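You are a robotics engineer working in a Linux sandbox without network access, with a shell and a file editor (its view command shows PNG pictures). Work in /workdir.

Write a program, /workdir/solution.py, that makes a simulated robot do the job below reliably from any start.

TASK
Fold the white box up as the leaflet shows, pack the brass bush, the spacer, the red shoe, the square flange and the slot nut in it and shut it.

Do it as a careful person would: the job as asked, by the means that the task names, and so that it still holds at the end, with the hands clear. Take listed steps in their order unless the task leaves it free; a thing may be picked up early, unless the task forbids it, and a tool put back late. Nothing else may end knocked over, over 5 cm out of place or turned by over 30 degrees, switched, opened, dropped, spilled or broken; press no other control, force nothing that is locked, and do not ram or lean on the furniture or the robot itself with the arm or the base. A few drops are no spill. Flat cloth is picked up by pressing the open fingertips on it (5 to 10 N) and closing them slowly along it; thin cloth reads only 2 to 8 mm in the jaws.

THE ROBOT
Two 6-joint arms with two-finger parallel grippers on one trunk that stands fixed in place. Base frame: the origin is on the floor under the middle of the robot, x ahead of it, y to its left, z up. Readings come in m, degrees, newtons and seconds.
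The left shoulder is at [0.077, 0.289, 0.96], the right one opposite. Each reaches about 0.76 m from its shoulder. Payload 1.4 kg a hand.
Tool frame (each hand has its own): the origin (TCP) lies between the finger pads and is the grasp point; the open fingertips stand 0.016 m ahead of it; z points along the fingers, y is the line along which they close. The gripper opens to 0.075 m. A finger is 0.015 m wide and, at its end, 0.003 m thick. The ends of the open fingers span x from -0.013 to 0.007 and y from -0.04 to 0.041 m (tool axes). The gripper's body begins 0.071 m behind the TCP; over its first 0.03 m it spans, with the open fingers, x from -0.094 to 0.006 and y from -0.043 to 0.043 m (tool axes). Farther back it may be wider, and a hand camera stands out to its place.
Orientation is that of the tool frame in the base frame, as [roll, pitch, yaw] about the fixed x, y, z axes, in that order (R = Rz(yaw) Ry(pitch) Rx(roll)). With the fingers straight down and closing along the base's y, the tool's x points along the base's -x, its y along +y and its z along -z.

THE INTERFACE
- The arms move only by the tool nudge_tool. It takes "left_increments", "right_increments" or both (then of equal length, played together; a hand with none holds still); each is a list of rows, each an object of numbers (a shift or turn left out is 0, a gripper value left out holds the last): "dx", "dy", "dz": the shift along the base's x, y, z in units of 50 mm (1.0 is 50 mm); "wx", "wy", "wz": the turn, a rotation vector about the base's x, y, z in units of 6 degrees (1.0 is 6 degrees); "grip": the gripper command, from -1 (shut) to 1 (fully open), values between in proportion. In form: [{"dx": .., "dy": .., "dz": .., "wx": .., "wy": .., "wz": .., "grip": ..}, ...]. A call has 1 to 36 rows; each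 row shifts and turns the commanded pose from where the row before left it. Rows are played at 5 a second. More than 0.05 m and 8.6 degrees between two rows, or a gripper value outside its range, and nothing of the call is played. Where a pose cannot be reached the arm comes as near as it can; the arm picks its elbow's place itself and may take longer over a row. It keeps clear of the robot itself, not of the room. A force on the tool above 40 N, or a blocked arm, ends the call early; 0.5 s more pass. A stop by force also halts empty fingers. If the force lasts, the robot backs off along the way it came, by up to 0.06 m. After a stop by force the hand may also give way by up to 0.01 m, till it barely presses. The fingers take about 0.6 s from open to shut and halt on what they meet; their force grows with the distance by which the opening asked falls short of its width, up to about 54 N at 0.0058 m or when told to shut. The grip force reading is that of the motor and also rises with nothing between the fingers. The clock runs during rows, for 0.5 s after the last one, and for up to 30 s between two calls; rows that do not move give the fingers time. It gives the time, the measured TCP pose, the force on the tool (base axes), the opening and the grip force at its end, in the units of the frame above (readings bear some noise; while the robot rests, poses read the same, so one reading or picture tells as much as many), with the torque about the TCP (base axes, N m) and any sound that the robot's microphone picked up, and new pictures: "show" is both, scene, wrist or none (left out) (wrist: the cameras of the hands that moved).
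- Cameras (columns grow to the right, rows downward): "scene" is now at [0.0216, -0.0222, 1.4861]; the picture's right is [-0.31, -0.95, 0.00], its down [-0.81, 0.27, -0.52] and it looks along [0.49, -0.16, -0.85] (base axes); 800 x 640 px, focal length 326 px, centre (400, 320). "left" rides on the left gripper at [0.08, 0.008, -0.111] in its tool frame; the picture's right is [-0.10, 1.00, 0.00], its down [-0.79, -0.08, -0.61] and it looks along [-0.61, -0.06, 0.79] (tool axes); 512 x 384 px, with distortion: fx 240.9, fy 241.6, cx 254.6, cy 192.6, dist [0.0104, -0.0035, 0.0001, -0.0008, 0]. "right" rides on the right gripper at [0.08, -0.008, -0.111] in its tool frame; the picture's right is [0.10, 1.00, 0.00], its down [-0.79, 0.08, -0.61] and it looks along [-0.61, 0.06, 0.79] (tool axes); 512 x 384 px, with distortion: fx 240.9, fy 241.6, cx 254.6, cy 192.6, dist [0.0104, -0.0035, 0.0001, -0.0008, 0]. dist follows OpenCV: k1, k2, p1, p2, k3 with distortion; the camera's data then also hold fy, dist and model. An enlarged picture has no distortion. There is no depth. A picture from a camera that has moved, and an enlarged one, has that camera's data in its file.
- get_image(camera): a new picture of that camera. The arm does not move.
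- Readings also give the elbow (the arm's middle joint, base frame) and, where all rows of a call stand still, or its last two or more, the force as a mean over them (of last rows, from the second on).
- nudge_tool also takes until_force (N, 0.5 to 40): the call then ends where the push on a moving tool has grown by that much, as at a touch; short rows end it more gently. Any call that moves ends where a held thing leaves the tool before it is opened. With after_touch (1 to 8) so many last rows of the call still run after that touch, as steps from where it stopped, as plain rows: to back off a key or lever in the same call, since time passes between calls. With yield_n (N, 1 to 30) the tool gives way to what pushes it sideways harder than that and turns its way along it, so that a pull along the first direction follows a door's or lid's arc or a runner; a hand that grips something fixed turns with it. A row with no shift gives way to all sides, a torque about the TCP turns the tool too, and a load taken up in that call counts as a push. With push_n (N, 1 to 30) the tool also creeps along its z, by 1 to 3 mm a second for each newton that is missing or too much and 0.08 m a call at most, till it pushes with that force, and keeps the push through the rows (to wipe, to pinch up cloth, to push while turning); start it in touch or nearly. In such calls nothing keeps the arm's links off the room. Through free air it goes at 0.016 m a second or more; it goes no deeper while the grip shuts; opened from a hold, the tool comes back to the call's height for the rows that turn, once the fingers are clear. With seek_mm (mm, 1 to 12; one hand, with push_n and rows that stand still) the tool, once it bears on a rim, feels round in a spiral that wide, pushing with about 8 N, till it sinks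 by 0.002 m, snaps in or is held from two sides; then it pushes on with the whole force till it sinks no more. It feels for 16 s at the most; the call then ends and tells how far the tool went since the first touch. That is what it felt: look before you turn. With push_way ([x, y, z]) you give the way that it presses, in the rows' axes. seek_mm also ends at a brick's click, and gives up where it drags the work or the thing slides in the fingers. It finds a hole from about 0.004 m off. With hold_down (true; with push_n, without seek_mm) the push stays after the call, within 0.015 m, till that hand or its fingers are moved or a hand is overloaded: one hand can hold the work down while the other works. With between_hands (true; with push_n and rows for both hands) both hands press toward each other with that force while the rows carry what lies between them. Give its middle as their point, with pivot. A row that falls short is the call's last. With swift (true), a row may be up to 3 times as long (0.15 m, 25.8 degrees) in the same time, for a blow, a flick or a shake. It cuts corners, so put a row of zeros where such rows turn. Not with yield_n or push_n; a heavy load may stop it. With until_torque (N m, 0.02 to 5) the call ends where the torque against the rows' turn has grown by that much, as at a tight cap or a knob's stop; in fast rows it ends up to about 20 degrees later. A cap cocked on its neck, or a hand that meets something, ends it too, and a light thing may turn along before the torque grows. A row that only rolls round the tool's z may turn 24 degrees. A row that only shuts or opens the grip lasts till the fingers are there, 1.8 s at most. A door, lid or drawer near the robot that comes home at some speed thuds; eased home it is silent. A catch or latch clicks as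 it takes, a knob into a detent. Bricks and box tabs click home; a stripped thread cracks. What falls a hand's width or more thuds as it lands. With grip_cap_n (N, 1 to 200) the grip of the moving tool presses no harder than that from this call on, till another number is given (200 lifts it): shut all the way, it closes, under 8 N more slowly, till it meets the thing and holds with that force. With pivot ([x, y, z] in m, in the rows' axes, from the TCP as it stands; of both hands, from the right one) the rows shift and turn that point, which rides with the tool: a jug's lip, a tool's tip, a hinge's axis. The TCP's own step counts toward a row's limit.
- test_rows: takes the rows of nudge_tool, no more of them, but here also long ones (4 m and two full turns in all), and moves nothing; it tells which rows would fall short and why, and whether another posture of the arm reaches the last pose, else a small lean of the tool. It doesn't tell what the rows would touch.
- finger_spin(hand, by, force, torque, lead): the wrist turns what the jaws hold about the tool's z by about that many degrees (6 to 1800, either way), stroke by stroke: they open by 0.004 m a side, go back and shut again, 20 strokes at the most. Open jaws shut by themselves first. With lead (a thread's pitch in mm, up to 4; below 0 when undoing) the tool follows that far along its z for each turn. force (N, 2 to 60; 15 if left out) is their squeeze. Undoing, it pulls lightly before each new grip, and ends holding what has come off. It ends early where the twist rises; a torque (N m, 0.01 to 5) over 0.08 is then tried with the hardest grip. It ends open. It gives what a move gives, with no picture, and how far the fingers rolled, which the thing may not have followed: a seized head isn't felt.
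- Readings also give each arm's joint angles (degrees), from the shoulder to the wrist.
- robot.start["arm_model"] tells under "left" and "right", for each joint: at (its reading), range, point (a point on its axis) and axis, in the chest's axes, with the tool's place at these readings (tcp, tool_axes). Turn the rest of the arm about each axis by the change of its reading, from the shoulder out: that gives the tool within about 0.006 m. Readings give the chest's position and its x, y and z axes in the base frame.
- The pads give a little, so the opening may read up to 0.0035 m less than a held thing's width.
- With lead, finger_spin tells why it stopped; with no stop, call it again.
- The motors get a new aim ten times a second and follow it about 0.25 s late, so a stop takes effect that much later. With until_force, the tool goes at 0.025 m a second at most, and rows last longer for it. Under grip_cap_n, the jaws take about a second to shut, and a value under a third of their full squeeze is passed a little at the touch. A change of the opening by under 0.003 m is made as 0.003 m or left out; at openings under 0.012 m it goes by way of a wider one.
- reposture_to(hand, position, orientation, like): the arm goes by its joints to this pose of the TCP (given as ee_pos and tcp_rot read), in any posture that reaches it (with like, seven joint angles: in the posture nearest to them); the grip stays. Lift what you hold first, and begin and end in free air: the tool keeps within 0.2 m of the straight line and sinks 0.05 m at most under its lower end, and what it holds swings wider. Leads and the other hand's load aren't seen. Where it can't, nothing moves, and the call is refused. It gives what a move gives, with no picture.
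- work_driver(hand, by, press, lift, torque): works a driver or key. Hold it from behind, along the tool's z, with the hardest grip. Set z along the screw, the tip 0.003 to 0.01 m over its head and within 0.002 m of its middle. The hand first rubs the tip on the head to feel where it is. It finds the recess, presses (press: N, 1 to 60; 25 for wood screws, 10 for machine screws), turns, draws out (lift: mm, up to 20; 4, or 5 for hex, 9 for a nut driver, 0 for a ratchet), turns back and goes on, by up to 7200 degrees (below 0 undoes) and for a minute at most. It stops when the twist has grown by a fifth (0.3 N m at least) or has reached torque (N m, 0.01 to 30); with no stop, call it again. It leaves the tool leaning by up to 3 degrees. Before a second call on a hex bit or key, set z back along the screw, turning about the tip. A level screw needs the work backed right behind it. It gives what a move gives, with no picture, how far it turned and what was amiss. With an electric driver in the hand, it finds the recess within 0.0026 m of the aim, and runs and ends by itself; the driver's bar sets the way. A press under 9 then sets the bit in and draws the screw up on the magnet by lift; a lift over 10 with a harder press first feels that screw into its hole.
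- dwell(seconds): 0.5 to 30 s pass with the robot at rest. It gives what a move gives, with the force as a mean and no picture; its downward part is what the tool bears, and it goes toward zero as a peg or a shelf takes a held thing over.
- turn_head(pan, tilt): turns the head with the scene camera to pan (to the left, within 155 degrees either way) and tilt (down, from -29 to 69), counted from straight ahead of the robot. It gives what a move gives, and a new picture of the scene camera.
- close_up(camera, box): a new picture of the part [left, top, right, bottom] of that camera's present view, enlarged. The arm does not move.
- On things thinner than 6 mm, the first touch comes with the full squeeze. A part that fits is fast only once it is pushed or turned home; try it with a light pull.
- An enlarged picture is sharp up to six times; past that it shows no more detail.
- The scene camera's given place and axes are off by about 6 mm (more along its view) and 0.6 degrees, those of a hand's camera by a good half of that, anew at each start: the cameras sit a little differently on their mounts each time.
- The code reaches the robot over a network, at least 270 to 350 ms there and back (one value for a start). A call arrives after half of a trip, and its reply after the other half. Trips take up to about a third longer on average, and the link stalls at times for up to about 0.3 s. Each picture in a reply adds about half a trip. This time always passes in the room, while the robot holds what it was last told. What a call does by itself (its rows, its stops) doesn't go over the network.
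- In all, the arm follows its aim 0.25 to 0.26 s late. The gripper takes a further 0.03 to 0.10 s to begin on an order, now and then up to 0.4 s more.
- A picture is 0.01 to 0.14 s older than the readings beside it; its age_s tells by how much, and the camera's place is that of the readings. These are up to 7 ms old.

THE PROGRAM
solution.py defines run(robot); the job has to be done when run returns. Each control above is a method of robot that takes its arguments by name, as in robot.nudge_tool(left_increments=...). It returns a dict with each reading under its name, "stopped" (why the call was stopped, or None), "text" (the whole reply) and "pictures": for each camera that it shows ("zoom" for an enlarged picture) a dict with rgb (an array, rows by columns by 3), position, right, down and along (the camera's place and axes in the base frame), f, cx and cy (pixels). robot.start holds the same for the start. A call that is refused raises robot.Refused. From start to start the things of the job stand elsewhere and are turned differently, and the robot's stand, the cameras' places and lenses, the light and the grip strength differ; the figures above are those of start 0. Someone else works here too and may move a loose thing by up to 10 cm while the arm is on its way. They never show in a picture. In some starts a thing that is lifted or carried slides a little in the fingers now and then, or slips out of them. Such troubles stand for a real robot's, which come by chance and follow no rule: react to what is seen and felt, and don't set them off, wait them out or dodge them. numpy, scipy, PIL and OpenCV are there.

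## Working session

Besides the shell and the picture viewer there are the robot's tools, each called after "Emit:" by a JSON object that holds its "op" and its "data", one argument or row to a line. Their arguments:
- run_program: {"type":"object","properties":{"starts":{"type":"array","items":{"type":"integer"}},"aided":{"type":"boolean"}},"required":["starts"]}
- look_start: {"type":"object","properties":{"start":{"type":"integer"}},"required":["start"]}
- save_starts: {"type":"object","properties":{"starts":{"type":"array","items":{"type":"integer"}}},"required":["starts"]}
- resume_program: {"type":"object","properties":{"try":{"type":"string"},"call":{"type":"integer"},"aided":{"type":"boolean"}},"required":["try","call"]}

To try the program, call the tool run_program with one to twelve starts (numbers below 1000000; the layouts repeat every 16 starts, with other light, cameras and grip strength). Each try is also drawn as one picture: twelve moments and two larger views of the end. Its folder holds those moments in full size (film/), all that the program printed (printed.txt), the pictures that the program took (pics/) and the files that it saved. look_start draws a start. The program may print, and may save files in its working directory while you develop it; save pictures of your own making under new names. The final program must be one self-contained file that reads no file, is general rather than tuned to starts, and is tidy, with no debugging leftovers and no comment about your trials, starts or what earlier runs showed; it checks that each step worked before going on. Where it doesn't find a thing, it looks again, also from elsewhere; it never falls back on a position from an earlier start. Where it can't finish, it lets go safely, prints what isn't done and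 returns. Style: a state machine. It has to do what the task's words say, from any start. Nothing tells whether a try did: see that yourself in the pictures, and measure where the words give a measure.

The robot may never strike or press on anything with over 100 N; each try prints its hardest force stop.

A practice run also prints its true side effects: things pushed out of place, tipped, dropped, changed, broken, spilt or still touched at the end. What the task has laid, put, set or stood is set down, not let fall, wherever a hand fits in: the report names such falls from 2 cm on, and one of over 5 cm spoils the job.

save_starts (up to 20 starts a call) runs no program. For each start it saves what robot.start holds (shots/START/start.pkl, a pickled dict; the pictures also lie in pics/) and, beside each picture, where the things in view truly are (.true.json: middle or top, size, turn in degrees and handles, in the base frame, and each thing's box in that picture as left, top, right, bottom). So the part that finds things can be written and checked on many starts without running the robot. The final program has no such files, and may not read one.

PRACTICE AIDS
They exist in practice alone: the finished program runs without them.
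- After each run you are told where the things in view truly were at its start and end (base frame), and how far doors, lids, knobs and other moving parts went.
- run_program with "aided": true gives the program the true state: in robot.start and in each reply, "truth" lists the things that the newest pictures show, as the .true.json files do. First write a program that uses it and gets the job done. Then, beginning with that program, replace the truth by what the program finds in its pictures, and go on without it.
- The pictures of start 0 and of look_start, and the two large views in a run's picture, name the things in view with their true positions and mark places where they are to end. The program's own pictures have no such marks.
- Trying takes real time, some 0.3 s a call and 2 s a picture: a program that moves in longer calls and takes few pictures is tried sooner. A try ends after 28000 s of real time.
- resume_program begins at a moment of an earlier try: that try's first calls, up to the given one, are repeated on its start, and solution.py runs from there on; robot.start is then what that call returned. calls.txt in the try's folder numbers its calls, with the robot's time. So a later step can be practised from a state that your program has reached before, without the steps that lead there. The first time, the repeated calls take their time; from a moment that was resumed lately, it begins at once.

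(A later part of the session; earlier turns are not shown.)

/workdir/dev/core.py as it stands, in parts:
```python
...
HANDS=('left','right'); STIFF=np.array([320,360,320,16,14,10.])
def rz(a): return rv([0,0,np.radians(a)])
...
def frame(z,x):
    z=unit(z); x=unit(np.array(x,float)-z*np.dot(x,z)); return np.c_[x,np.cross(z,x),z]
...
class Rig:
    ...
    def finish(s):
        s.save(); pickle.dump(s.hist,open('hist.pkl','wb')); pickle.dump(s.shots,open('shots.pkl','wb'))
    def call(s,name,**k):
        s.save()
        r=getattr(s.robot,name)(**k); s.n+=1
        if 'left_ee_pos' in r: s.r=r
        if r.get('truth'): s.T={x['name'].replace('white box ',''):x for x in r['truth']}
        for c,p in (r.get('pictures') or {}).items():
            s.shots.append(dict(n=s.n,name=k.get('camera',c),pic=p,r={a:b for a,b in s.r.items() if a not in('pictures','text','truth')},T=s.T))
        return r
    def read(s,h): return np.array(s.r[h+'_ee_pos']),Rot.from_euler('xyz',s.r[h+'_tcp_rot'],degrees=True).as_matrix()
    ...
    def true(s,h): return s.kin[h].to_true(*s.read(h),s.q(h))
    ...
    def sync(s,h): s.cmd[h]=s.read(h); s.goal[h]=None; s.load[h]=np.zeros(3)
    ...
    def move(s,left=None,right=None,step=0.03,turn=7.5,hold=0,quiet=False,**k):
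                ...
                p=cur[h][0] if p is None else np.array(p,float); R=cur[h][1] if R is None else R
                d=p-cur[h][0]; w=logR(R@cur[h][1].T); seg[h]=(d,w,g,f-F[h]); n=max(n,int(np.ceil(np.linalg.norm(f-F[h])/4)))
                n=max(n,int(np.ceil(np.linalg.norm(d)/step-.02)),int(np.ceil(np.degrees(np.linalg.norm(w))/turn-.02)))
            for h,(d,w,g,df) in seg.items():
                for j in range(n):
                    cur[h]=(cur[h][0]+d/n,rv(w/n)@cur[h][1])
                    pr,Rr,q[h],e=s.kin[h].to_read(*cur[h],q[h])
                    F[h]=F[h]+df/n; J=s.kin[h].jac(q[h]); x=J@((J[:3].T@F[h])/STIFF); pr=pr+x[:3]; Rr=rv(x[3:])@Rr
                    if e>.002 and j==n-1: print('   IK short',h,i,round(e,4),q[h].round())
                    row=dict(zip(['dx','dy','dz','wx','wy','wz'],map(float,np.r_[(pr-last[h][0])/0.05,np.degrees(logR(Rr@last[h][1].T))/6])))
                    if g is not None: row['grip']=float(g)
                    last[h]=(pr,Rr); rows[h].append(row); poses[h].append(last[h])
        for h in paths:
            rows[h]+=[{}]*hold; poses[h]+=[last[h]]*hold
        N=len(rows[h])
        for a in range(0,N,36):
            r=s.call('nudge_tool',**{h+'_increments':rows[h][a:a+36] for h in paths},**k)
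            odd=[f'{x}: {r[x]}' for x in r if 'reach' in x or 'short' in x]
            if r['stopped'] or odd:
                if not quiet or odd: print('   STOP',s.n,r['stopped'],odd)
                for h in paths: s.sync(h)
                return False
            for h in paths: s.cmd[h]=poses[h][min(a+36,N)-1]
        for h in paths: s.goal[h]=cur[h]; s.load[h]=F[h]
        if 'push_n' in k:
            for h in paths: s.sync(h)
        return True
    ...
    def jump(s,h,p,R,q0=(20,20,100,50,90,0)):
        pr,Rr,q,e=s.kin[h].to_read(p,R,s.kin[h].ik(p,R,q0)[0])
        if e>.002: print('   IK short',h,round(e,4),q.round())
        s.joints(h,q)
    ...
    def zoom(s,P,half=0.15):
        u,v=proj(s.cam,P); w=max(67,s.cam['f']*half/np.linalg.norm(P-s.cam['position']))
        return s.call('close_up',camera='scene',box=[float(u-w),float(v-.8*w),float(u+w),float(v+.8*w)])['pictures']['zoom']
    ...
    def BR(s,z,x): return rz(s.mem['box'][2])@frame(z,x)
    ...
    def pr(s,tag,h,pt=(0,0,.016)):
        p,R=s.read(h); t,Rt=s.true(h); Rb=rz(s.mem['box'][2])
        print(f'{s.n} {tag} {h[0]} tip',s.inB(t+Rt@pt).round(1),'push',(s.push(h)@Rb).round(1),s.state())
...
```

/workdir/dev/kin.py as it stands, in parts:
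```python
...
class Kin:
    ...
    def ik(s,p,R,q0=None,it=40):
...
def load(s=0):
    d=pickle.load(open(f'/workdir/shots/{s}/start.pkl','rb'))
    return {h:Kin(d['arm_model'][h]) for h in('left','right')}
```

```bash
cd /workdir; cat dev/vis.py dev/sheet.py
```

```text
from core import *
from scipy.ndimage import map_coordinates, gaussian_filter
from scipy.optimize import least_squares
TABLE=0.74; CARD=0.0028; MID=TABLE+CARD/2
def _mirror(pts): return [(-x,y) for x,y in pts]
def _both(pts): return pts+_mirror(pts)[::-1]
_WING=[(82.5,-136.5),(82.5,-277),(122.6,-261),(122.6,-181),(114,-165),(106,-153),(98,-145),(90,-139.5)]
# name: parent, hinge point, hinge axis, outline (mm, blank frame)
PANELS={'floor':(None,None,None,_both([(86.5,-81.5),(86.5,81.5)])),
 'front':('floor',(0,81.5),(1,0),_both([(87,81.5),(87,130.7)])),
 'top':('front',(0,130.7),(1,0),_both([(83.4,130.7),(83.4,137.4)])),
 'inner':('top',(0,137.4),(1,0),_both([(83.4,137.4),(81.2,183.7),(65,183.7),(63,186.6),(31,186.6),(29,183.7)])),
 'back':('floor',(0,-81.5),(-1,0),_both([(86.5,-130.9),(86.5,-81.5)])),
 'lid':('back',(0,-130.9),(-1,0),_both([(82.5,-284),(82.5,-130.9)])),
 'tuck':('lid',(0,-284),(-1,0),_both([(65.4,-323),(76.4,-284)]))}
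for _s,_n in((1,'far'),(-1,'near')):
    _f=lambda p:[(_s*x,y) for x,y in p][::_s]
    PANELS[_n]=('floor',(_s*86.5,0),(0,-_s),_f([(86.5,-78.5),(135.7,-78.5),(135.7,78.5),(86.5,78.5)]))
    PANELS[_n+' ear']=(_n,(0,78.5),(1,0),_f([(89.7,78.5),(133.7,78.5),(133.7,117.5),(124.3,137.6),(89.7,137.6)]))
    PANELS[_n+' back ear']=(_n,(0,-78.5),(-1,0),_f([(89.7,-135),(124.3,-135),(133.7,-114.5),(133.7,-78.5),(89.7,-78.5)]))
    PANELS[_n+' wing']=('lid',(_s*82.5,0),(0,-_s),_f(_WING))
SLOTS=[[(s*47-18,72.4),(s*47-18,76.7),(s*47+18,76.7),(s*47+18,72.4)] for s in(1,-1)]
TRUE_NAME={'front wall':'front','wall top':'top','inner wall':'inner','back wall':'back','lid':'lid','left side':'far','right side':'near','left front ear':'far ear','right front ear':'near ear','left back ear':'far back ear','right back ear':'near back ear','left lid wing':'far wing','right lid wing':'near wing'}
def panel_frames(ang):
    "4x4 of each panel in the box frame (origin: floor middle, mid-card)"
    F={}
    for n,(par,pt,ax,_) in PANELS.items():
        M=np.eye(4)
        if par:
            p=np.r_[pt,0]/1000; M[:3,:3]=cv2.Rodrigues(np.r_[ax,0.]*np.radians(ang.get(n,0)))[0]; M[:3,3]=p-M[:3,:3]@p; M=F[par]@M
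        F[n]=M
    return F
def _samples(step=3):
    "free edges: panel index, point, outward normal"
    out=[]; polys={n:np.array(v[3],'f4') for n,v in PANELS.items()}
    for i,n in enumerate(PANELS):
        for poly in [polys[n]]+([np.array(s,'f4') for s in SLOTS] if n=='floor' else []):
            for a,b in zip(poly,np.roll(poly,-1,0)):
                L=np.linalg.norm(b-a); k=int(L/step); t=(b-a)/L; nrm=np.array([t[1],-t[0]])
                for j in range(k):
                    p=a+t*L*(j+.5)/k; o=p+nrm*.6
                    hole=poly is not polys[n]
                    if not hole and any(cv2.pointPolygonTest(P,(float(o[0]),float(o[1])),False)>=0 for P in polys.values()): continue
                    out.append([i,p[0]/1000,p[1]/1000,*nrm])
    return np.array(out)
EDGE=_samples()
def project(c,P):
    d=(np.asarray(P)-c['position'])@np.c_[c['right'],c['down'],c['along']]
    z=np.maximum(d[...,2],1e-3); x,y=d[...,0]/z,d[...,1]/z
    if 'dist' in c:
        k1,k2,p1,p2,_=c['dist']; r=np.minimum(x*x+y*y,4); s=1+k1*r+k2*r*r
        x,y=x*s+2*p1*x*y+p2*(r+2*x*x),y*s+p1*(r+2*y*y)+2*p2*x*y
    return np.stack([c['cx']-.5+c['f']*x,c['cy']-.5+c.get('fy',c['f'])*y],-1)
def moved(c,x,about=None):
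    "camera turned by x[:3] about a point and shifted by x[3:]"
    Q=cv2.Rodrigues(np.array(x[:3],float))[0]; o=c['position'] if about is None else about
    return dict(c,position=Q@(c['position']-o)+o+x[3:],right=Q@c['right'],down=Q@c['down'],along=Q@c['along'])
def sample(im,uv): return map_coordinates(im,[uv[...,1],uv[...,0]],order=1,mode='nearest')
def finger_hull(s,gap):
    P=[]
    for z,x0,x1,y0,y1 in((16,-6,6.5,0,3),(-35,-53,7,1,17),(-54,-95,7.5,2,24),(-65,-95,7.5,2,27)):
        P+=[(x,s*(gap*500+y),z) for x in(x0,x1) for y in(y0,y1)]
    return np.array(P)/1000
def box_pts(*r): return np.array([(x,y,z) for x in r[0] for y in r[1] for z in r[2]])/1000
def hand_hulls(gap):
    return [finger_hull(1,gap),finger_hull(-1,gap),box_pts((-95,8),(-43,43),(-92,-65)),box_pts((-95,8),(-gap*500-27,gap*500+27),(-76,-65))]
def own_mask(pic,p,R,gap):
    m=np.zeros(pic['rgb'].shape[:2],'u1')
    for H in hand_hulls(gap): cv2.fillConvexPoly(m,cv2.convexHull(project(pic,H@R.T+p).astype('i4')),1)
    return cv2.dilate(m,np.ones((15,15),'u1'))>0
def whiteness(rgb):
    return np.log(gaussian_filter(rgb[...,2].astype('f4'),.7)+12)
def inside(uv,shape,m=3): return (uv[...,0]>m)&(uv[...,1]>m)&(uv[...,0]<shape[1]-1-m)&(uv[...,1]<shape[0]-1-m)
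def find_edges(W,uv,nrm,reach):
    t=np.arange(-reach-1,reach+1.01,.5); prof=sample(W,uv[:,None]+t[None,:,None]*nrm[:,None])
    g=prof[:,:-4]-prof[:,4:]; t=t[2:-2]
    k=np.argmax(np.minimum(g,.35)*np.exp(-.5*(t/reach)**2)*((g>=np.roll(g,1,1))&(g>=np.roll(g,-1,1))),1).clip(1,len(t)-2); i=np.arange(len(k))
    a,b,c=g[i,k-1],g[i,k],g[i,k+1]
    return t[k]+.25*np.clip((a-c)/np.minimum(a-2*b+c,-1e-6),-2,2),b
def fit_flat(pic,box,mask=None,about=None,coarse=True,sig=(0.08,0.02),sel=None):
    "camera correction x from the flat blank at box=(x,y,yaw)"
    E=EDGE if sel is None else EDGE[sel]
    Rb=rz(box[2]); P=np.c_[E[:,1:3],0*E[:,0]]@Rb.T+[box[0],box[1],TABLE+CARD]; N=np.c_[E[:,3:5],0*E[:,0]]@Rb.T
    W=whiteness(pic['rgb']); x=np.zeros(6)
    if mask is None: mask=np.zeros(W.shape,bool)
    def ok(uv): return inside(uv,W.shape)&(sample(mask.astype('f4'),uv)<.1)
    if coarse:
        Wb=gaussian_filter(W,2); best=-1e9
        def score(x,d):
            c=moved(pic,x,about); a,b=project(c,P[::2]-d*N[::2]),project(c,P[::2]+d*N[::2])
            return (np.clip(sample(Wb,a)-sample(Wb,b),-.4,.4)*(ok(a)&ok(b))).sum()
        rng=np.random.default_rng(0); s=np.r_[[sig[0]/2]*3,[sig[1]/2]*3]; mu=np.zeros(6)
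        for d in(.012,.009,.006,.004):
            X=mu+rng.normal(size=(120,6))*s; X[0]=mu; sc=np.array([score(v,d) for v in X]); top=X[np.argsort(-sc)[:12]]; mu=top.mean(0); s=top.std(0)*1.1
        x=mu
    for reach in((10,8,6,4,3,2) if coarse else (6,4,3,2)):
        c=moved(pic,x,about); uv=project(c,P); tan=project(c,P+1e-3*np.cross([0,0,1],N))-uv
        n=tan[:,::-1]*[1,-1]; n/=np.linalg.norm(n,axis=1)[:,None]+1e-9; n*=np.sign(((project(c,P+1e-3*N)-uv)*n).sum(1))[:,None]
        t,g=find_edges(W,uv,n,reach); vis=ok(uv); use=vis&(g>.08); tgt=uv+t[:,None]*n
        f=lambda x:np.r_[((project(moved(pic,x,about),P[use])-tgt[use])*n[use]).sum(1),x[:3]/sig[0],x[3:]/sig[1]]
        r=least_squares(f,x,loss='cauchy',f_scale=reach/4,x_scale=1e-3,max_nfev=12); x=r.x
    res=np.zeros(len(P)); res[use]=r.fun[:-6]
    return x,dict(n=int(use.sum()),vis=int(vis.sum()),rms=float(np.sqrt(np.mean(r.fun[:-6]**2))),H=r.jac.T@r.jac,res=res,use=use,uv=uv)
def true_box(T):
    c=np.array(T['white box']['centre']); A=[];B=[]
    F=panel_frames({TRUE_NAME[n]:t['now'] for n,t in T.items() if n in TRUE_NAME})
    yaw=T['white box']['yaw']-180; yaw=(yaw+180)%360-180
    return np.array([c[0],c[1],yaw])
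#!/usr/bin/env python3
"usage: sheet.py run cols scale filter [from:to:step]  -> tmp/l.png"
import sys,glob,cv2,numpy as np,os
run=sorted(glob.glob(f'/workdir/runs/{sys.argv[1]}*'))[-1]; cols=int(sys.argv[2]); W=int(sys.argv[3])
F=[f for f in sorted(glob.glob(run+'/pics/*.png')) if any(k in os.path.basename(f) for k in sys.argv[4].split(',')) and not os.path.basename(f).startswith('000')]
if len(sys.argv)>5:
    a=sys.argv[5]
    F=F[slice(*[int(x) if x else None for x in a.split(':')])] if ':' in a else [F[int(i)] for i in a.split(',')]
H=int(W*.8); I=[]
for f in F:
    im=cv2.resize(cv2.imread(f),(W,H),interpolation=cv2.INTER_AREA); im=(255*(im/255.)**0.8).astype('uint8')
    cv2.putText(im,os.path.basename(f)[:5],(3,14),0,.5,(0,255,255),1); I.append(im)
while len(I)%cols: I.append(I[0]*0)
cv2.imwrite('/workdir/tmp/l.png',np.vstack([np.hstack(I[i:i+cols]) for i in range(0,len(I),cols)]))
```

View /workdir/start0/pics/000_scene.png

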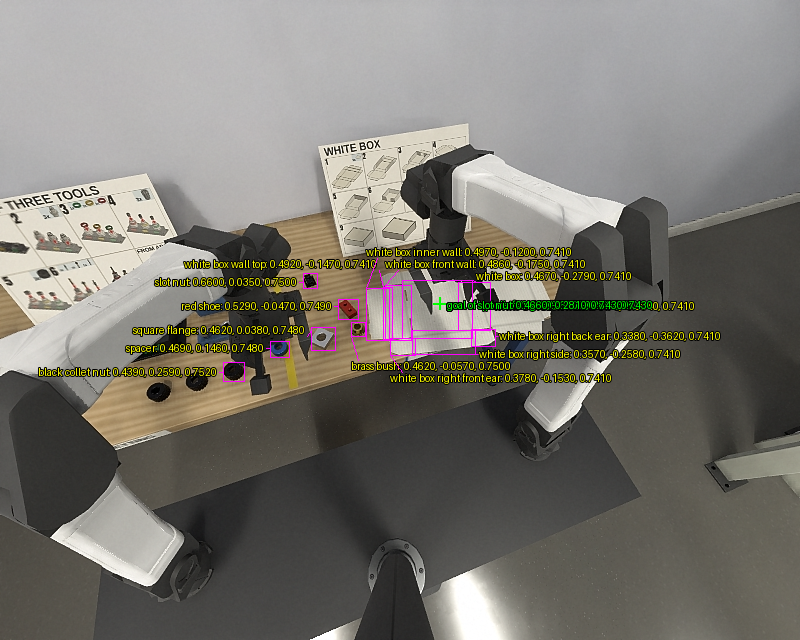

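```bash
cd /workdir; ls tmp shots/0 shots/0/pics runs/015_start7; cat runs/015_start7/printed.txt | head -40; python3 -c "
import json,glob
d=json.load(open(glob.glob('shots/0/pics/*scene.true.json')[0]))
for x in (d if isinstance(d,list) else d.get('things',d)): print(x)
"
```

```text
runs/015_start7:
calls.txt
film
film.png
hist.pkl
pics
printed.txt
shots.pkl
solution.py

shots/0:
pics
start.pkl

shots/0/pics:
000_left.json
000_left.png
000_left.true.json
000_right.json
000_right.png
000_right.true.json
000_scene.json
000_scene.png
000_scene.true.json

tmp:
cal.pkl
cal.py
cal2.py
cal3.py
fing.py
geo.py
l.png
m0.png
m1.png
mont.py
reach.py
res.py
stiff.py
2 press r tip [ 17.9 -38.2   1.4] push [ 0.4 -0.7 -9.7] box [-0.  0.  1.] 0 t0 
3 drag r tip [ 12.2 -37.9   1.8] push [-3.4 -0.4 -9. ] box [-2. -0.  1.] 0 t0 
4 drag r tip [  8.4 -37.3   2.2] push [-4.6 -0.2 -8.3] box [-3. -1.  1.] 0 t0 
5 drag r tip [  0.8 -38.2   2.4] push [-5.3  0.5 -6.4] box [-11.  -2.   1.] 0 t0 
6 drag r tip [ -8.9 -38.2   2.6] push [-5.3  0.6 -7. ] box [-20.  -1.   1.] 1 t0 
[ 0.322 -0.162 15.   ]
8 hold r tip [ 28.  -42.8   3.1] push [  0.6   1.8 -19.3] box [0. 0. 1.] 0 t0 
[ 0.322 -0.162 15.   ]
   IK short left 0 0.2088 [ 81. -16. 153.  16. 117. 118.]
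   IK short left 1 0.2341 [ 88.  25. 121.  10. 120. 118.]
   STOP 9 None ['left hand out of reach, approached as far as the arm can: row 11 (row 11: joint 6 at its end (1 is at the shoulder); short by 0.011 m and 4.0 degrees)']
   IK short left 0 0.2387 [ 89.  32. 124.   1. 120. 118.]
   IK short left 1 0.2334 [ 88.  42. 124. -11. 120. 118.]
   IK short left 2 0.2224 [ 85.  42. 125. -13. 119. 118.]
   STOP 10 None ['left hand out of reach, approached as far as the arm can: row 1 (row 1: joint 6 at its end (1 is at the shoulder); short by 0.029 m and 4.0 degrees)']
10 under l tip [-32.5 240.2 154.4] push [0. 0. 0.] box [0. 0. 1.] 0 t0 
   IK short left 0 0.2217 [ 84.  41. 126. -12. 119. 118.]
   STOP 13 None ['left hand out of reach, approached as far as the arm can: row 1 (row 1: joint 6 at its end (1 is at the shoulder); short by 0.009 m and 1.0 degrees)']
13 -129,-8 l tip [-32.  239.2 153.4] push [0. 0. 0.] box [0. 0. 1.] 0 t0 
   IK short left 0 0.2212 [ 84.  40. 126. -11. 119. 118.]
   STOP 14 None ['left hand out of reach, approached as far as the arm can: row 1 (row 1: joint 6 at its end (1 is at the shoulder); short by 0.009 m and 1.0 degrees)']
14 -128,-2 l tip [-31.6 238.5 152.7] push [0. 0. 0.] box [0. 0. 1.] 0 t0 
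   IK short left 0 0.22 [ 84.  38. 126. -10. 118. 118.]
   STOP 15 None ['left hand out of reach, approached as far as the arm can: row 1 (row 1: joint 6 at its end (1 is at the shoulder); short by 0.009 m and 1.0 degrees)']
15 -126,5 l tip [-31.5 238.5 151.1] push [0. 0. 0.] box [0. 0. 1.] 0 t0 
   IK short left 0 0.2189 [ 84.  37. 126.  -9. 118. 118.]
   STOP 16 None ['left hand out of reach, approached as far as the arm can: row 1 (row 1: joint 6 at its end (1 is at the shoulder); short by 0.009 m and 1.0 degrees)']
16 -124,10 l tip [-31.1 237.7 150.8] push [0. 0. 0.] box [0. 0. 1.] 0 t0 
   IK short left 0 0.2155 [ 83.  36. 126.  -9. 118. 118.]
   STOP 17 None ['left hand out of reach, approached as far as the arm can: row 1 (row 1: joint 6 at its end (1 is at the shoulder); short by 0.01 m and 1.0 degrees)']
17 -118,15 l tip [-30.7 237.4 150.7] push [0. 0. 0.] box [0. 0. 1.] 0 t0 
   IK short left 0 0.2111 [ 81.  35. 127.  -8. 117. 118.]
   STOP 18 None ['left hand out of reach, approached as far as the arm can: row 1 (row 1: joint 6 at its end (1 is at the shoulder); short by 0.009 m and 1.0 degrees)']
18 -110,22 l tip [-30.5 237.1 149.3] push [0. 0. 0.] box [0. 0. 1.] 0 t0 
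   IK short left 0 0.2055 [ 80.  33. 127.  -8. 117. 118.]
   STOP 19 None ['left hand out of reach, approached as far as the arm can: row 1 (row 1: joint 6 at its end (1 is at the shoulder); short by 0.009 m and 1.0 degrees)']
19 -100,28 l tip [-30.4 235.9 149. ] push [0. 0. 0.] box [0. 0. 1.] 0 t0 
   IK short left 0 0.2 [ 78.  33. 127.  -8. 116. 118.]
   STOP 20 None ['left hand out of reach, approached as far as the arm can: row 1 (row 1: joint 6 at its end (1 is at the shoulder); short by 0.01 m and 1.0 degrees)']
20 -90,30 l tip [-30.3 235.4 147.9] push [0. 0. 0.] box [0. 0. 1.] 0 t0 
{'name': 'white box', 'centre': [0.467, -0.279, 0.741], 'size': [0.173, 0.163, 0.003], 'yaw': 169.0, 'tilt': 0, 'foot_top_z': [0.74, 0.743], 'box': [402, 280, 472, 338]}
{'name': 'brass bush', 'centre': [0.462, -0.057, 0.75], 'size': [0.038, 0.038, 0.02], 'yaw': -96.0, 'tilt': 0, 'foot_top_z': [0.74, 0.76], 'box': [351, 322, 365, 336]}
{'name': 'white box inside', 'top': [0.466, -0.281, 0.743], 'size': [0.146, 0.126], 'yaw': 169.0}
{'name': 'spacer', 'centre': [0.469, 0.146, 0.748], 'size': [0.042, 0.042, 0.017], 'yaw': -168.0, 'tilt': 0, 'foot_top_z': [0.74, 0.757], 'box': [270, 341, 289, 357]}
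{'name': 'red shoe', 'centre': [0.529, -0.047, 0.749], 'size': [0.052, 0.026, 0.018], 'yaw': -159.0, 'tilt': 0, 'foot_top_z': [0.74, 0.758], 'box': [338, 299, 358, 319]}
{'name': 'square flange', 'centre': [0.462, 0.038, 0.748], 'size': [0.046, 0.046, 0.016], 'yaw': -134.0, 'tilt': 0, 'foot_top_z': [0.74, 0.756], 'box': [311, 327, 335, 350]}
{'name': 'slot nut', 'centre': [0.66, 0.035, 0.75], 'size': [0.032, 0.03, 0.02], 'yaw': -171.0, 'tilt': 0, 'foot_top_z': [0.74, 0.76], 'box': [303, 273, 317, 288]}
{'name': 'white box right side', 'centre': [0.357, -0.258, 0.741], 'moves': 'turns', 'axis': [0.19, 0.98, 0.0], 'pivot': [0.382, -0.263, 0.741], 'now': -0.0, 'shut_open': [90.0, 0.0], 'box': [412, 330, 475, 354]}
{'name': 'white box right front ear', 'centre': [0.378, -0.153, 0.741], 'handles': [[0.386, -0.131, 0.741]], 'moves': 'turns', 'axis': [0.98, -0.19, 0.0], 'pivot': [0.371, -0.181, 0.741], 'now': -0.0, 'shut_open': [90.0, 0.0], 'box': [390, 338, 415, 355]}
{'name': 'white box right back ear', 'centre': [0.338, -0.362, 0.741], 'handles': [[0.338, -0.384, 0.741]], 'moves': 'turns', 'axis': [-0.98, 0.19, 0.0], 'pivot': [0.342, -0.335, 0.741], 'now': 0.0, 'shut_open': [90.0, 0.0], 'box': [471, 329, 495, 346]}
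{'name': 'black collet nut', 'centre': [0.439, 0.259, 0.752], 'size': [0.042, 0.042, 0.023], 'yaw': 0.0, 'tilt': 0, 'foot_top_z': [0.74, 0.763], 'box': [223, 362, 244, 381]}
{'name': 'white box front wall', 'centre': [0.486, -0.175, 0.741], 'moves': 'turns', 'axis': [0.98, -0.19, 0.0], 'pivot': [0.482, -0.199, 0.741], 'now': -0.0, 'shut_open': [90.0, 0.0], 'box': [385, 285, 411, 340]}
{'name': 'white box wall top', 'centre': [0.492, -0.147, 0.741], 'moves': 'turns', 'axis': [0.98, -0.19, 0.0], 'pivot': [0.491, -0.151, 0.741], 'now': -0.0, 'shut_open': [90.0, 0.0], 'box': [383, 287, 392, 339]}
{'name': 'white box back wall', 'centre': [0.447, -0.384, 0.741], 'moves': 'turns', 'axis': [-0.98, 0.19, 0.0], 'pivot': [0.451, -0.359, 0.741], 'now': -0.0, 'shut_open': [90.0, 0.0], 'box': [458, 282, 490, 330]}
{'name': 'white box inner wall', 'centre': [0.497, -0.12, 0.741], 'handles': [[0.5, -0.105, 0.741]], 'moves': 'turns', 'axis': [0.98, -0.19, 0.0], 'pivot': [0.492, -0.144, 0.741], 'now': -0.0, 'shut_open': [90.0, 0.0], 'box': [366, 288, 389, 340]}
{'name': 'spring collet', 'centre': [0.559, 0.204, 0.762], 'size': [0.025, 0.025, 0.034], 'yaw': 0.0, 'tilt': 0, 'foot_top_z': [0.745, 0.779]}
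```

```bash
cd /workdir; pip list 2>/dev/null | head -30; which gcc g++ cc clang; python3 - <<'E'
import sys; sys.path.insert(0,'dev')
from vis import *
from kin import load
K=load(7)
box=np.array([0.322,-0.162,15])
def B(*p): return rz(box[2])@(np.array(p,float)/1000)+[box[0],box[1],.74]
for h in HANDS:
  for z in([.5,-.5,-1],[.5,0,-1],[.3,-.7,-1],[0,-.5,-1],[0,0,-1],[1,0,-1]):
    for x in([0,1,0],[-1,0,0],[0,-1,0],[1,0,0]):
        R=rz(box[2])@frame(z,x); o=[]
        for p in((-150,50,-15),(-100,50,30),(-50,50,20)):
            q,e=K[h].ik(B(*p)-R@[0,0,.016],R,(20,20,100,50,90,0),100); o.append(e)
        if max(o)<.002: print(h,z,x,q.round())
E
```

```text
left [0.5, -0.5, -1] [0, 1, 0] [ 75.  44. 100.  10. 114. -12.]
left [0.5, -0.5, -1] [-1, 0, 0] [ 68.  36. 114.   0. 111.  83.]
left [0.5, -0.5, -1] [1, 0, 0] [ 79.  44. 109.   2. 116. -86.]
left [0.5, 0, -1] [0, 1, 0] [ 75.  68.  51.  61. 117.  -0.]
left [0.5, 0, -1] [-1, 0, 0] [ 70.  53.  74.  50. 116.  84.]
left [0.5, 0, -1] [1, 0, 0] [ 80.  59.  73.  50. 116. -85.]
left [0.3, -0.7, -1] [0, 1, 0] [ 70.  38. 112.  -5. 101. -13.]
left [0.3, -0.7, -1] [-1, 0, 0] [ 62.  35. 122. -14.  96.  79.]
left [0.3, -0.7, -1] [1, 0, 0] [ 75.  39. 121. -15. 104. -90.]
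left [0, -0.5, -1] [0, 1, 0] [ 64.  41.  99.  14.  85. -10.]
left [0, -0.5, -1] [-1, 0, 0] [ 57.  40. 108.   7.  82.  73.]
left [0, -0.5, -1] [1, 0, 0] [ 69.  37. 114.   3.  87. -95.]
left [0, 0, -1] [0, 1, 0] [66. 69. 44. 67. 90. -9.]
left [0, 0, -1] [-1, 0, 0] [60. 58. 65. 57. 90. 75.]
left [0, 0, -1] [1, 0, 0] [ 70.  54.  73.  53.  90. -95.]
left [1, 0, -1] [-1, 0, 0] [ 77.  57.  73.  52. 135.  92.]
left [1, 0, -1] [1, 0, 0] [ 84.  68.  66.  55. 134. -77.]
right [0.5, -0.5, -1] [-1, 0, 0] [ 59.  25. 132.  23. 125.  38.]
right [0.5, -0.5, -1] [0, -1, 0] [ 68.  33. 129.  23. 125. -29.]
right [0.5, 0, -1] [-1, 0, 0] [ 45.   9. 152.  -4. 103.  28.]
right [0.5, 0, -1] [0, -1, 0] [ 60.  14. 152.  -6. 109. -48.]
right [0.3, -0.7, -1] [-1, 0, 0] [ 58.  36. 116.  43. 125.  43.]
right [0.3, -0.7, -1] [0, -1, 0] [ 66.  43. 114.  43. 122. -28.]
right [0, -0.5, -1] [-1, 0, 0] [ 50.  38. 109.  49. 112.  38.]
right [0, -0.5, -1] [0, -1, 0] [ 60.  41. 111.  48. 109. -42.]
right [0, 0, -1] [0, 1, 0] [ 32.  16. 139.  25.  90. 107.]
right [0, 0, -1] [-1, 0, 0] [ 37.  25. 125.  30.  90.  22.]
right [0, 0, -1] [0, -1, 0] [ 49.  22. 130.  28.  90. -56.]
right [1, 0, -1] [0, -1, 0] [ 70.  23. 163. -35. 126. -44.]which: no gcc in (/usr/local/sbin:/usr/local/bin:/usr/sbin:/usr/bin:/sbin:/bin)
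which: no g++ in (/usr/local/sbin:/usr/local/bin:/usr/sbin:/usr/bin:/sbin:/bin)
which: no cc in (/usr/local/sbin:/usr/local/bin:/usr/sbin:/usr/bin:/sbin:/bin)
which: no clang in (/usr/local/sbin:/usr/local/bin:/usr/sbin:/usr/bin:/sbin:/bin)
```

```bash
cd /workdir; python3 - <<'E'
import re
s=open('dev/core.py').read()
s=s.replace("""                for h in paths: s.sync(h)
                return False
            for h in paths: s.cmd""","""                for h in paths: s.sync(h)
                if odd: raise RuntimeError('short')
                return False
            for h in paths: s.cmd""")
s=s.replace("if e>.002 and j==n-1: print('   IK short',h,i,round(e,4),q[h].round())","if e>.002: raise RuntimeError(f'IK short {h} {i} {e:.4f} {q[h].round()}')")
open('dev/core.py','w').write(s)
E
cat > solution.py <<'E'
import sys; sys.path.insert(0,'/workdir/dev')
from vis import *
def run(robot):
    g=Rig(robot,resume=('015_start7',8))
    try: go(g)
    except RuntimeError as e: print(e)
    finally: g.finish()
TIP=np.array([0,0,.016])
def go(g):
    B=g.B; V=g.V
    R=g.BR([.5,-.5,-1],[0,1,0]); E=np.array([0,0,.016]); Y=50
    g.jump('left',B(-160,Y+40,120),R,(70,40,100,10,110,0))
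    g.move(left=[(B(-160,Y,40)-R@E,R,-1),(B(-155,Y,-15)-R@E,R),(B(-130,Y,-15)-R@E,R)]); g.pr('under','left',E)
    g.call('get_image',camera='left'); g.zoom(B(-60,0,20),.15)
    for x,z in((-129,-8),(-128,-2),(-126,5),(-124,10),(-118,15),(-110,22),(-100,28)):
        g.move(left=[(B(x,Y,z)-R@E,R)],step=.01); g.pr(f'{x},{z}','left',E)
    R=g.BR([0.2,-.5,-1],[0,1,0])
    g.move(left=[(B(-140,Y,20)-R@E,R)],step=.01); g.pr(f'rel','left',E)
    R=g.BR([0.,-.5,-1],[0,1,0])
    for x,z in((-100,30),(-86,30),(-70,30),(-60,25),(-50,15)):
        g.move(left=[(B(-135,Y,10)-R@E,R),(B(x,Y,z)-R@E,R)],step=.01); g.pr(f'A{x},{z}','left',E)
        g.move(left=(B(-150,Y,30)-R@E,R),step=.01); g.pr(f'rel','left',E)
    g.call('dwell',seconds=20); g.pr('dwell','left'); g.zoom(B(-60,0,20),.15)
E
```

```text
(no output)
```

Emit:
{"op": "resume_program", "data": {
  "try": "015_start7",
  "call": 8,
  "aided": true
}}

```text
start 7: the program crashed; ended at 15 s after 1 calls; force stops 0; side effects: sample box is still touched; picture: runs/016_start7/film.png
truly, at the start (base frame, m): white box middle [0.342, -0.155, 0.741], turned -166.0 degrees; brass bush middle [0.438, 0.231, 0.75], turned -85.0 degrees; white box inside top [0.343, -0.157, 0.743], turned -166.0 degrees; spacer middle [0.276, 0.083, 0.748], turned -139.0 degrees; red shoe middle [0.55, 0.161, 0.749], turned -103.0 degrees; square flange middle [0.328, 0.235, 0.748], turned -97.0 degrees; slot nut middle [0.357, 0.159, 0.75], turned -176.0 degrees; white box right front ear middle [0.209, -0.077, 0.741], turned to -0.0 degrees (shut 90.0, open 0.0); white box front wall middle [0.317, -0.052, 0.741], turned to -0.0 degrees (shut 90.0, open 0.0); white box wall top middle [0.311, -0.025, 0.741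], turned to -0.0 degrees (shut 90.0, open 0.0); white box inner wall middle [0.304, 0.002, 0.741], turned to 0.0 degrees (shut 90.0, open 0.0); spring collet middle [0.409, 0.404, 0.762], turned 0.0 degrees; white box right side middle [0.234, -0.181, 0.741], turned to 0.0 degrees (shut 90.0, open 0.0); twist drill middle [0.509, 0.404, 0.802], turned 0.0 degrees; white box left front ear middle [0.425, -0.025, 0.741], turned to -0.0 degrees (shut 90.0, open 0.0); spring collet middle [0.409, 0.459, 0.762], turned 0.0 degrees
truly, at the end (base frame, m): white box middle [0.322, -0.162, 0.741], turned -165.0 degrees; brass bush middle [0.438, 0.231, 0.75], turned -85.0 degrees; white box inside top [0.323, -0.163, 0.743], turned -165.0 degrees; spacer middle [0.276, 0.083, 0.748], turned -139.0 degrees; red shoe middle [0.55, 0.161, 0.749], turned -103.0 degrees; square flange middle [0.328, 0.235, 0.748], turned -97.0 degrees; slot nut middle [0.357, 0.159, 0.75], turned -176.0 degrees; white box back wall middle [0.349, -0.265, 0.741], turned to 0.1 degrees (shut 90.0, open 0.0); white box left side middle [0.43, -0.134, 0.742], turned to 0.2 degrees (shut 90.0, open 0.0); white box left back ear middle [0.456, -0.236, 0.742], turned to 0.2 degrees (shut 90.0, open 0.0); white box right side middle [0.215, -0.19, 0.742], turned to 0.2 degrees (shut 90.0, open 0.0); white box right back ear middle [0.241, -0.292, 0.742], turned to 0.2 degrees (shut 90.0, open 0.0); white box front wall middle [0.296, -0.059, 0.742], turned to 0.1 degrees (shut 90.0, open 0.0); white box lid middle [0.374, -0.362, 0.742], turned to -0.1 degrees (shut 90.0, open 0.0); white box left lid wing middle [0.473, -0.34, 0.742], turned to 0.0 degrees (shut 90.0, open 0.0); white box left front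 ear middle [0.403, -0.03, 0.742], turned to -0.0 degrees (shut 90.0, open 0.0)
truly, parts that move: white box right front ear turns from 90 (shut) to 0 (open) degrees: -0 at the start, -0 to -0 on the way, -0 at the end; white box front wall turns from 90 (shut) to 0 (open) degrees: -0 at the start, -0 to 0.2 on the way, 0.1 at the end; white box wall top turns from 90 (shut) to 0 (open) degrees: -0 at the start, -0 to -0 on the way, -0 at the end; white box inner wall turns from 90 (shut) to 0 (open) degrees: 0 at the start, 0 to 0 on the way, 0 at the end; white box right side turns from 90 (shut) to 0 (open) degrees: 0 at the start, 0 to 0.2 on the way, 0.2 at the end; white box left front ear turns from 90 (shut) to 0 (open) degrees: -0 at the start, -0 to -0 on the way, -0 at the end; white box back wall turns from 90 (shut) to 0 (open) degrees: 0 at the start, 0 to 0.1 on the way, 0.1 at the end; white box left side turns from 90 (shut) to 0 (open) degrees: 0 at the start, 0 to 0.2 on the way, 0.2 at the end
Traceback (most recent call last):
  File "solution.py", line 5, in run
    try: go(g)
         ~~^^^
  File "solution.py", line 12, in go
    g.jump('left',B(-160,Y+40,120),R,(70,40,100,10,110,0))
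    ~~~~~~^^^^^^^^^^^^^^^^^^^^^^^^^^^^^^^^^^^^^^^^^^^^^^^^
  File "/workdir/dev/core.py", line 94, in jump
    s.joints(h,q)
    ~~~~~~~~^^^^^
  File "/workdir/dev/core.py", line 97, in joints
    s.call('reposture_to',hand=h,position=list(map(float,p)),orientation=list(map(float,Rot.from_matrix(R).as_euler('xyz',degrees=True))),like=list(map(float,np.insert(q,2,0))))
    ~~~~~~^^^^^^^^^^^^^^^^^^^^^^^^^^^^^^^^^^^^^^^^^^^^^^^^^^^^^^^^^^^^^^^^^^^^^^^^^^^^^^^^^^^^^^^^^^^^^^^^^^^^^^^^^^^^^^^^^^^^^^^^^^^^^^^^^^^^^^^^^^^^^^^^^^^^^^^^^^^^^^^^^^^^^^^
  File "/workdir/dev/core.py", line 38, in call
    r=getattr(s.robot,name)(**k); s.n+=1
Refused: it found no way there; nothing moved
```

```bash
cd /workdir; python3 - <<'E'
s=open('solution.py').read()
s=s.replace("g.jump('left',B(-160,Y+40,120),R,(70,40,100,10,110,0))","g.move(left=[(B(-60,200,150),R,-1),(B(-160,Y+30,100),R)])")
open('solution.py','w').write(s)
E
```

```text
(no output)
```

Emit:
{"op": "resume_program", "data": {
  "try": "015_start7",
  "call": 8,
  "aided": true
}}

```text
start 7: the program ran to its end; ended at 19 s after 1 calls; force stops 0; side effects: sample box is still touched; picture: runs/017_start7/film.png
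truly, at the start (base frame, m): white box middle [0.342, -0.155, 0.741], turned -166.0 degrees; brass bush middle [0.438, 0.231, 0.75], turned -85.0 degrees; white box inside top [0.343, -0.157, 0.743], turned -166.0 degrees; spacer middle [0.276, 0.083, 0.748], turned -139.0 degrees; red shoe middle [0.55, 0.161, 0.749], turned -103.0 degrees; square flange middle [0.328, 0.235, 0.748], turned -97.0 degrees; slot nut middle [0.357, 0.159, 0.75], turned -176.0 degrees; white box right front ear middle [0.209, -0.077, 0.741], turned to -0.0 degrees (shut 90.0, open 0.0); white box front wall middle [0.317, -0.052, 0.741], turned to -0.0 degrees (shut 90.0, open 0.0); white box wall top middle [0.311, -0.025, 0.741], turned to -0.0 degrees (shut 90.0, open 0.0); white box inner wall middle [0.304, 0.002, 0.741], turned to 0.0 degrees (shut 90.0, open 0.0); spring collet middle [0.409, 0.404, 0.762], turned 0.0 degrees; white box right side middle [0.234, -0.181, 0.741], turned to 0.0 degrees (shut 90.0, open 0.0); twist drill middle [0.509, 0.404, 0.802], turned 0.0 degrees; white box left front ear middle [0.425, -0.025, 0.741], turned to -0.0 degrees (shut 90.0, open 0.0); spring collet middle [0.409, 0.459, 0.762], turned 0.0 degrees
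truly, at the end (base frame, m): white box middle [0.322, -0.162, 0.741], turned -165.0 degrees; brass bush middle [0.438, 0.231, 0.75], turned -85.0 degrees; white box inside top [0.323, -0.163, 0.743], turned -165.0 degrees; spacer middle [0.276, 0.083, 0.748], turned -139.0 degrees; red shoe middle [0.55, 0.161, 0.749], turned -103.0 degrees; square flange middle [0.328, 0.235, 0.748], turned -97.0 degrees; slot nut middle [0.357, 0.159, 0.75], turned -176.0 degrees; white box back wall middle [0.349, -0.265, 0.741], turned to 0.1 degrees (shut 90.0, open 0.0); white box left side middle [0.43, -0.134, 0.742], turned to 0.2 degrees (shut 90.0, open 0.0); white box left back ear middle [0.456, -0.236, 0.742], turned to 0.2 degrees (shut 90.0, open 0.0); white box right side middle [0.215, -0.19, 0.742], turned to 0.2 degrees (shut 90.0, open 0.0); white box right back ear middle [0.241, -0.292, 0.742], turned to 0.2 degrees (shut 90.0, open 0.0); white box right front ear middle [0.188, -0.086, 0.742], turned to -0.0 degrees (shut 90.0, open 0.0); white box inner wall middle [0.282, -0.005, 0.742], turned to -0.0 degrees (shut 90.0, open 0.0); white box front wall middle [0.296, -0.059, 0.742], turned to 0.1 degrees (shut 90.0, open 0.0); white box lid middle [0.374, -0.362, 0.742], turned to -0.1 degrees (shut 90.0, open 0.0)
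truly, parts that move: white box right front ear turns from 90 (shut) to 0 (open) degrees: -0 at the start, -0 to -0 on the way, -0 at the end; white box front wall turns from 90 (shut) to 0 (open) degrees: -0 at the start, -0 to 0.1 on the way, 0.1 at the end; white box wall top turns from 90 (shut) to 0 (open) degrees: -0 at the start, -0 to -0 on the way, -0 at the end; white box inner wall turns from 90 (shut) to 0 (open) degrees: 0 at the start, 0 to 0 on the way, -0 at the end; white box right side turns from 90 (shut) to 0 (open) degrees: 0 at the start, 0 to 0.2 on the way, 0.2 at the end; white box left front ear turns from 90 (shut) to 0 (open) degrees: -0 at the start, -0 to -0 on the way, -0 at the end; white box back wall turns from 90 (shut) to 0 (open) degrees: 0.1 at the start, 0.1 to 0.1 on the way, 0.1 at the end; white box left side turns from 90 (shut) to 0 (open) degrees: 0.2 at the start, 0.2 to 0.2 on the way, 0.2 at the end
   STOP 9 None ["left hand out of reach, approached as far as the arm can: row 14 (row 14: the arm would meet the robot's body; short by 0.026 m and 0.0 degrees)"]
short
```

```bash
cd /workdir; cat > solution.py <<'E'
import sys; sys.path.insert(0,'/workdir/dev')
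from vis import *
def run(robot):
    g=Rig(robot,resume=('015_start7',8))
    try: go(g)
    except RuntimeError as e: print(e)
    finally: g.finish()
TIP=np.array([0,0,.016])
def go(g):
    B=g.B; V=g.V; E=TIP; Y=40
    R=g.BR([.5,0,-1],[0,-1,0]); 
    g.move(right=[(B(30,-40,60),None),(B(-140,0,80),R)])
    L=g.BR([0,-.5,-1],[-1,0,0])
    g.move(left=[(B(50,80,100),L,-1),(B(40,40,10)-L@TIP,L),(B(40,40,2)-L@TIP,L,None,[0,0,-15])]); g.pr('hold','left')
    g.move(right=[(B(-160,Y,40)-R@E,R,-1),(B(-155,Y,-15)-R@E,R),(B(-130,Y,-15)-R@E,R)]); g.pr('under','right',E)
    g.call('get_image',camera='left'); g.zoom(B(-60,0,20),.15)
    for x,z in((-129,-8),(-128,-2),(-126,5),(-124,10),(-118,15),(-110,22),(-100,28)):
        g.move(right=[(B(x,Y,z)-R@E,R)],step=.01); g.pr(f'{x},{z}','right',E)
    R=g.BR([0.2,0,-1],[0,-1,0])
    g.move(right=[(B(-145,Y,20)-R@E,R)],step=.01); g.pr(f'rel','right',E)
    R=g.BR([0.,0,-1],[0,-1,0])
    for x,z in((-100,30),(-86,30),(-70,30),(-60,25),(-50,15)):
        g.move(right=[(B(-135,Y,10)-R@E,R),(B(x,Y,z)-R@E,R)],step=.01); g.pr(f'A{x},{z}','right',E)
        g.move(right=(B(-150,Y,30)-R@E,R),step=.01); g.pr(f'rel','right',E)
    g.call('dwell',seconds=20); g.pr('dwell','right'); g.zoom(B(-60,0,20),.15)
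E
```

```text
(no output)
```

Emit:
{"op": "resume_program", "data": {
  "try": "015_start7",
  "call": 8,
  "aided": true
}}

```text
start 7: the program ran to its end; ended at 18 s after 1 calls; force stops 0; side effects: none; picture: runs/018_start7/film.png
truly, at the start (base frame, m): white box middle [0.342, -0.155, 0.741], turned -166.0 degrees; brass bush middle [0.438, 0.231, 0.75], turned -85.0 degrees; white box inside top [0.343, -0.157, 0.743], turned -166.0 degrees; spacer middle [0.276, 0.083, 0.748], turned -139.0 degrees; red shoe middle [0.55, 0.161, 0.749], turned -103.0 degrees; square flange middle [0.328, 0.235, 0.748], turned -97.0 degrees; slot nut middle [0.357, 0.159, 0.75], turned -176.0 degrees; white box right front ear middle [0.209, -0.077, 0.741], turned to -0.0 degrees (shut 90.0, open 0.0); white box front wall middle [0.317, -0.052, 0.741], turned to -0.0 degrees (shut 90.0, open 0.0); white box wall top middle [0.311, -0.025, 0.741], turned to -0.0 degrees (shut 90.0, open 0.0); white box inner wall middle [0.304, 0.002, 0.741], turned to 0.0 degrees (shut 90.0, open 0.0); spring collet middle [0.409, 0.404, 0.762], turned 0.0 degrees; white box right side middle [0.234, -0.181, 0.741], turned to 0.0 degrees (shut 90.0, open 0.0); twist drill middle [0.509, 0.404, 0.802], turned 0.0 degrees; white box left front ear middle [0.425, -0.025, 0.741], turned to -0.0 degrees (shut 90.0, open 0.0); spring collet middle [0.409, 0.459, 0.762], turned 0.0 degrees
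truly, at the end (base frame, m): white box middle [0.322, -0.162, 0.741], turned -165.0 degrees; brass bush middle [0.438, 0.231, 0.75], turned -85.0 degrees; white box inside top [0.323, -0.163, 0.743], turned -165.0 degrees; spacer middle [0.276, 0.083, 0.748], turned -139.0 degrees; red shoe middle [0.55, 0.161, 0.749], turned -103.0 degrees; square flange middle [0.328, 0.235, 0.748], turned -97.0 degrees; slot nut middle [0.357, 0.159, 0.75], turned -176.0 degrees; white box right side middle [0.215, -0.19, 0.742], turned to 0.2 degrees (shut 90.0, open 0.0); white box right back ear middle [0.241, -0.292, 0.742], turned to 0.2 degrees (shut 90.0, open 0.0); white box right front ear middle [0.188, -0.086, 0.742], turned to -0.0 degrees (shut 90.0, open 0.0); white box back wall middle [0.349, -0.265, 0.742], turned to 0.1 degrees (shut 90.0, open 0.0); white box front wall middle [0.296, -0.059, 0.742], turned to 0.1 degrees (shut 90.0, open 0.0); white box wall top middle [0.289, -0.032, 0.742], turned to -0.0 degrees (shut 90.0, open 0.0); white box inner wall middle [0.282, -0.005, 0.742], turned to -0.0 degrees (shut 90.0, open 0.0); white box right lid wing middle [0.277, -0.391, 0.742], turned to 0.0 degrees (shut 90.0, open 0.0); white box left side middle [0.43, -0.134, 0.742], turned to 0.2 degrees (shut 90.0, open 0.0)
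truly, parts that move: white box right front ear turns from 90 (shut) to 0 (open) degrees: -0 at the start, -0 to -0 on the way, -0 at the end; white box front wall turns from 90 (shut) to 0 (open) degrees: -0 at the start, -0 to 0.1 on the way, 0.1 at the end; white box wall top turns from 90 (shut) to 0 (open) degrees: -0 at the start, -0 to -0 on the way, -0 at the end; white box inner wall turns from 90 (shut) to 0 (open) degrees: 0 at the start, 0 to 0 on the way, -0 at the end; white box right side turns from 90 (shut) to 0 (open) degrees: 0 at the start, 0 to 0.2 on the way, 0.2 at the end; white box left front ear turns from 90 (shut) to 0 (open) degrees: -0 at the start, -0 to -0 on the way, -0 at the end; white box back wall turns from 90 (shut) to 0 (open) degrees: 0.1 at the start, 0.1 to 0.1 on the way, 0.1 at the end; white box left side turns from 90 (shut) to 0 (open) degrees: 0.2 at the start, 0.2 to 0.2 on the way, 0.2 at the end
   STOP 9 None ["right hand out of reach, approached as far as the arm can: row 10 (row 10: the arm would meet the robot's body; short by 0.029 m and 6.0 degrees)"]
short
```

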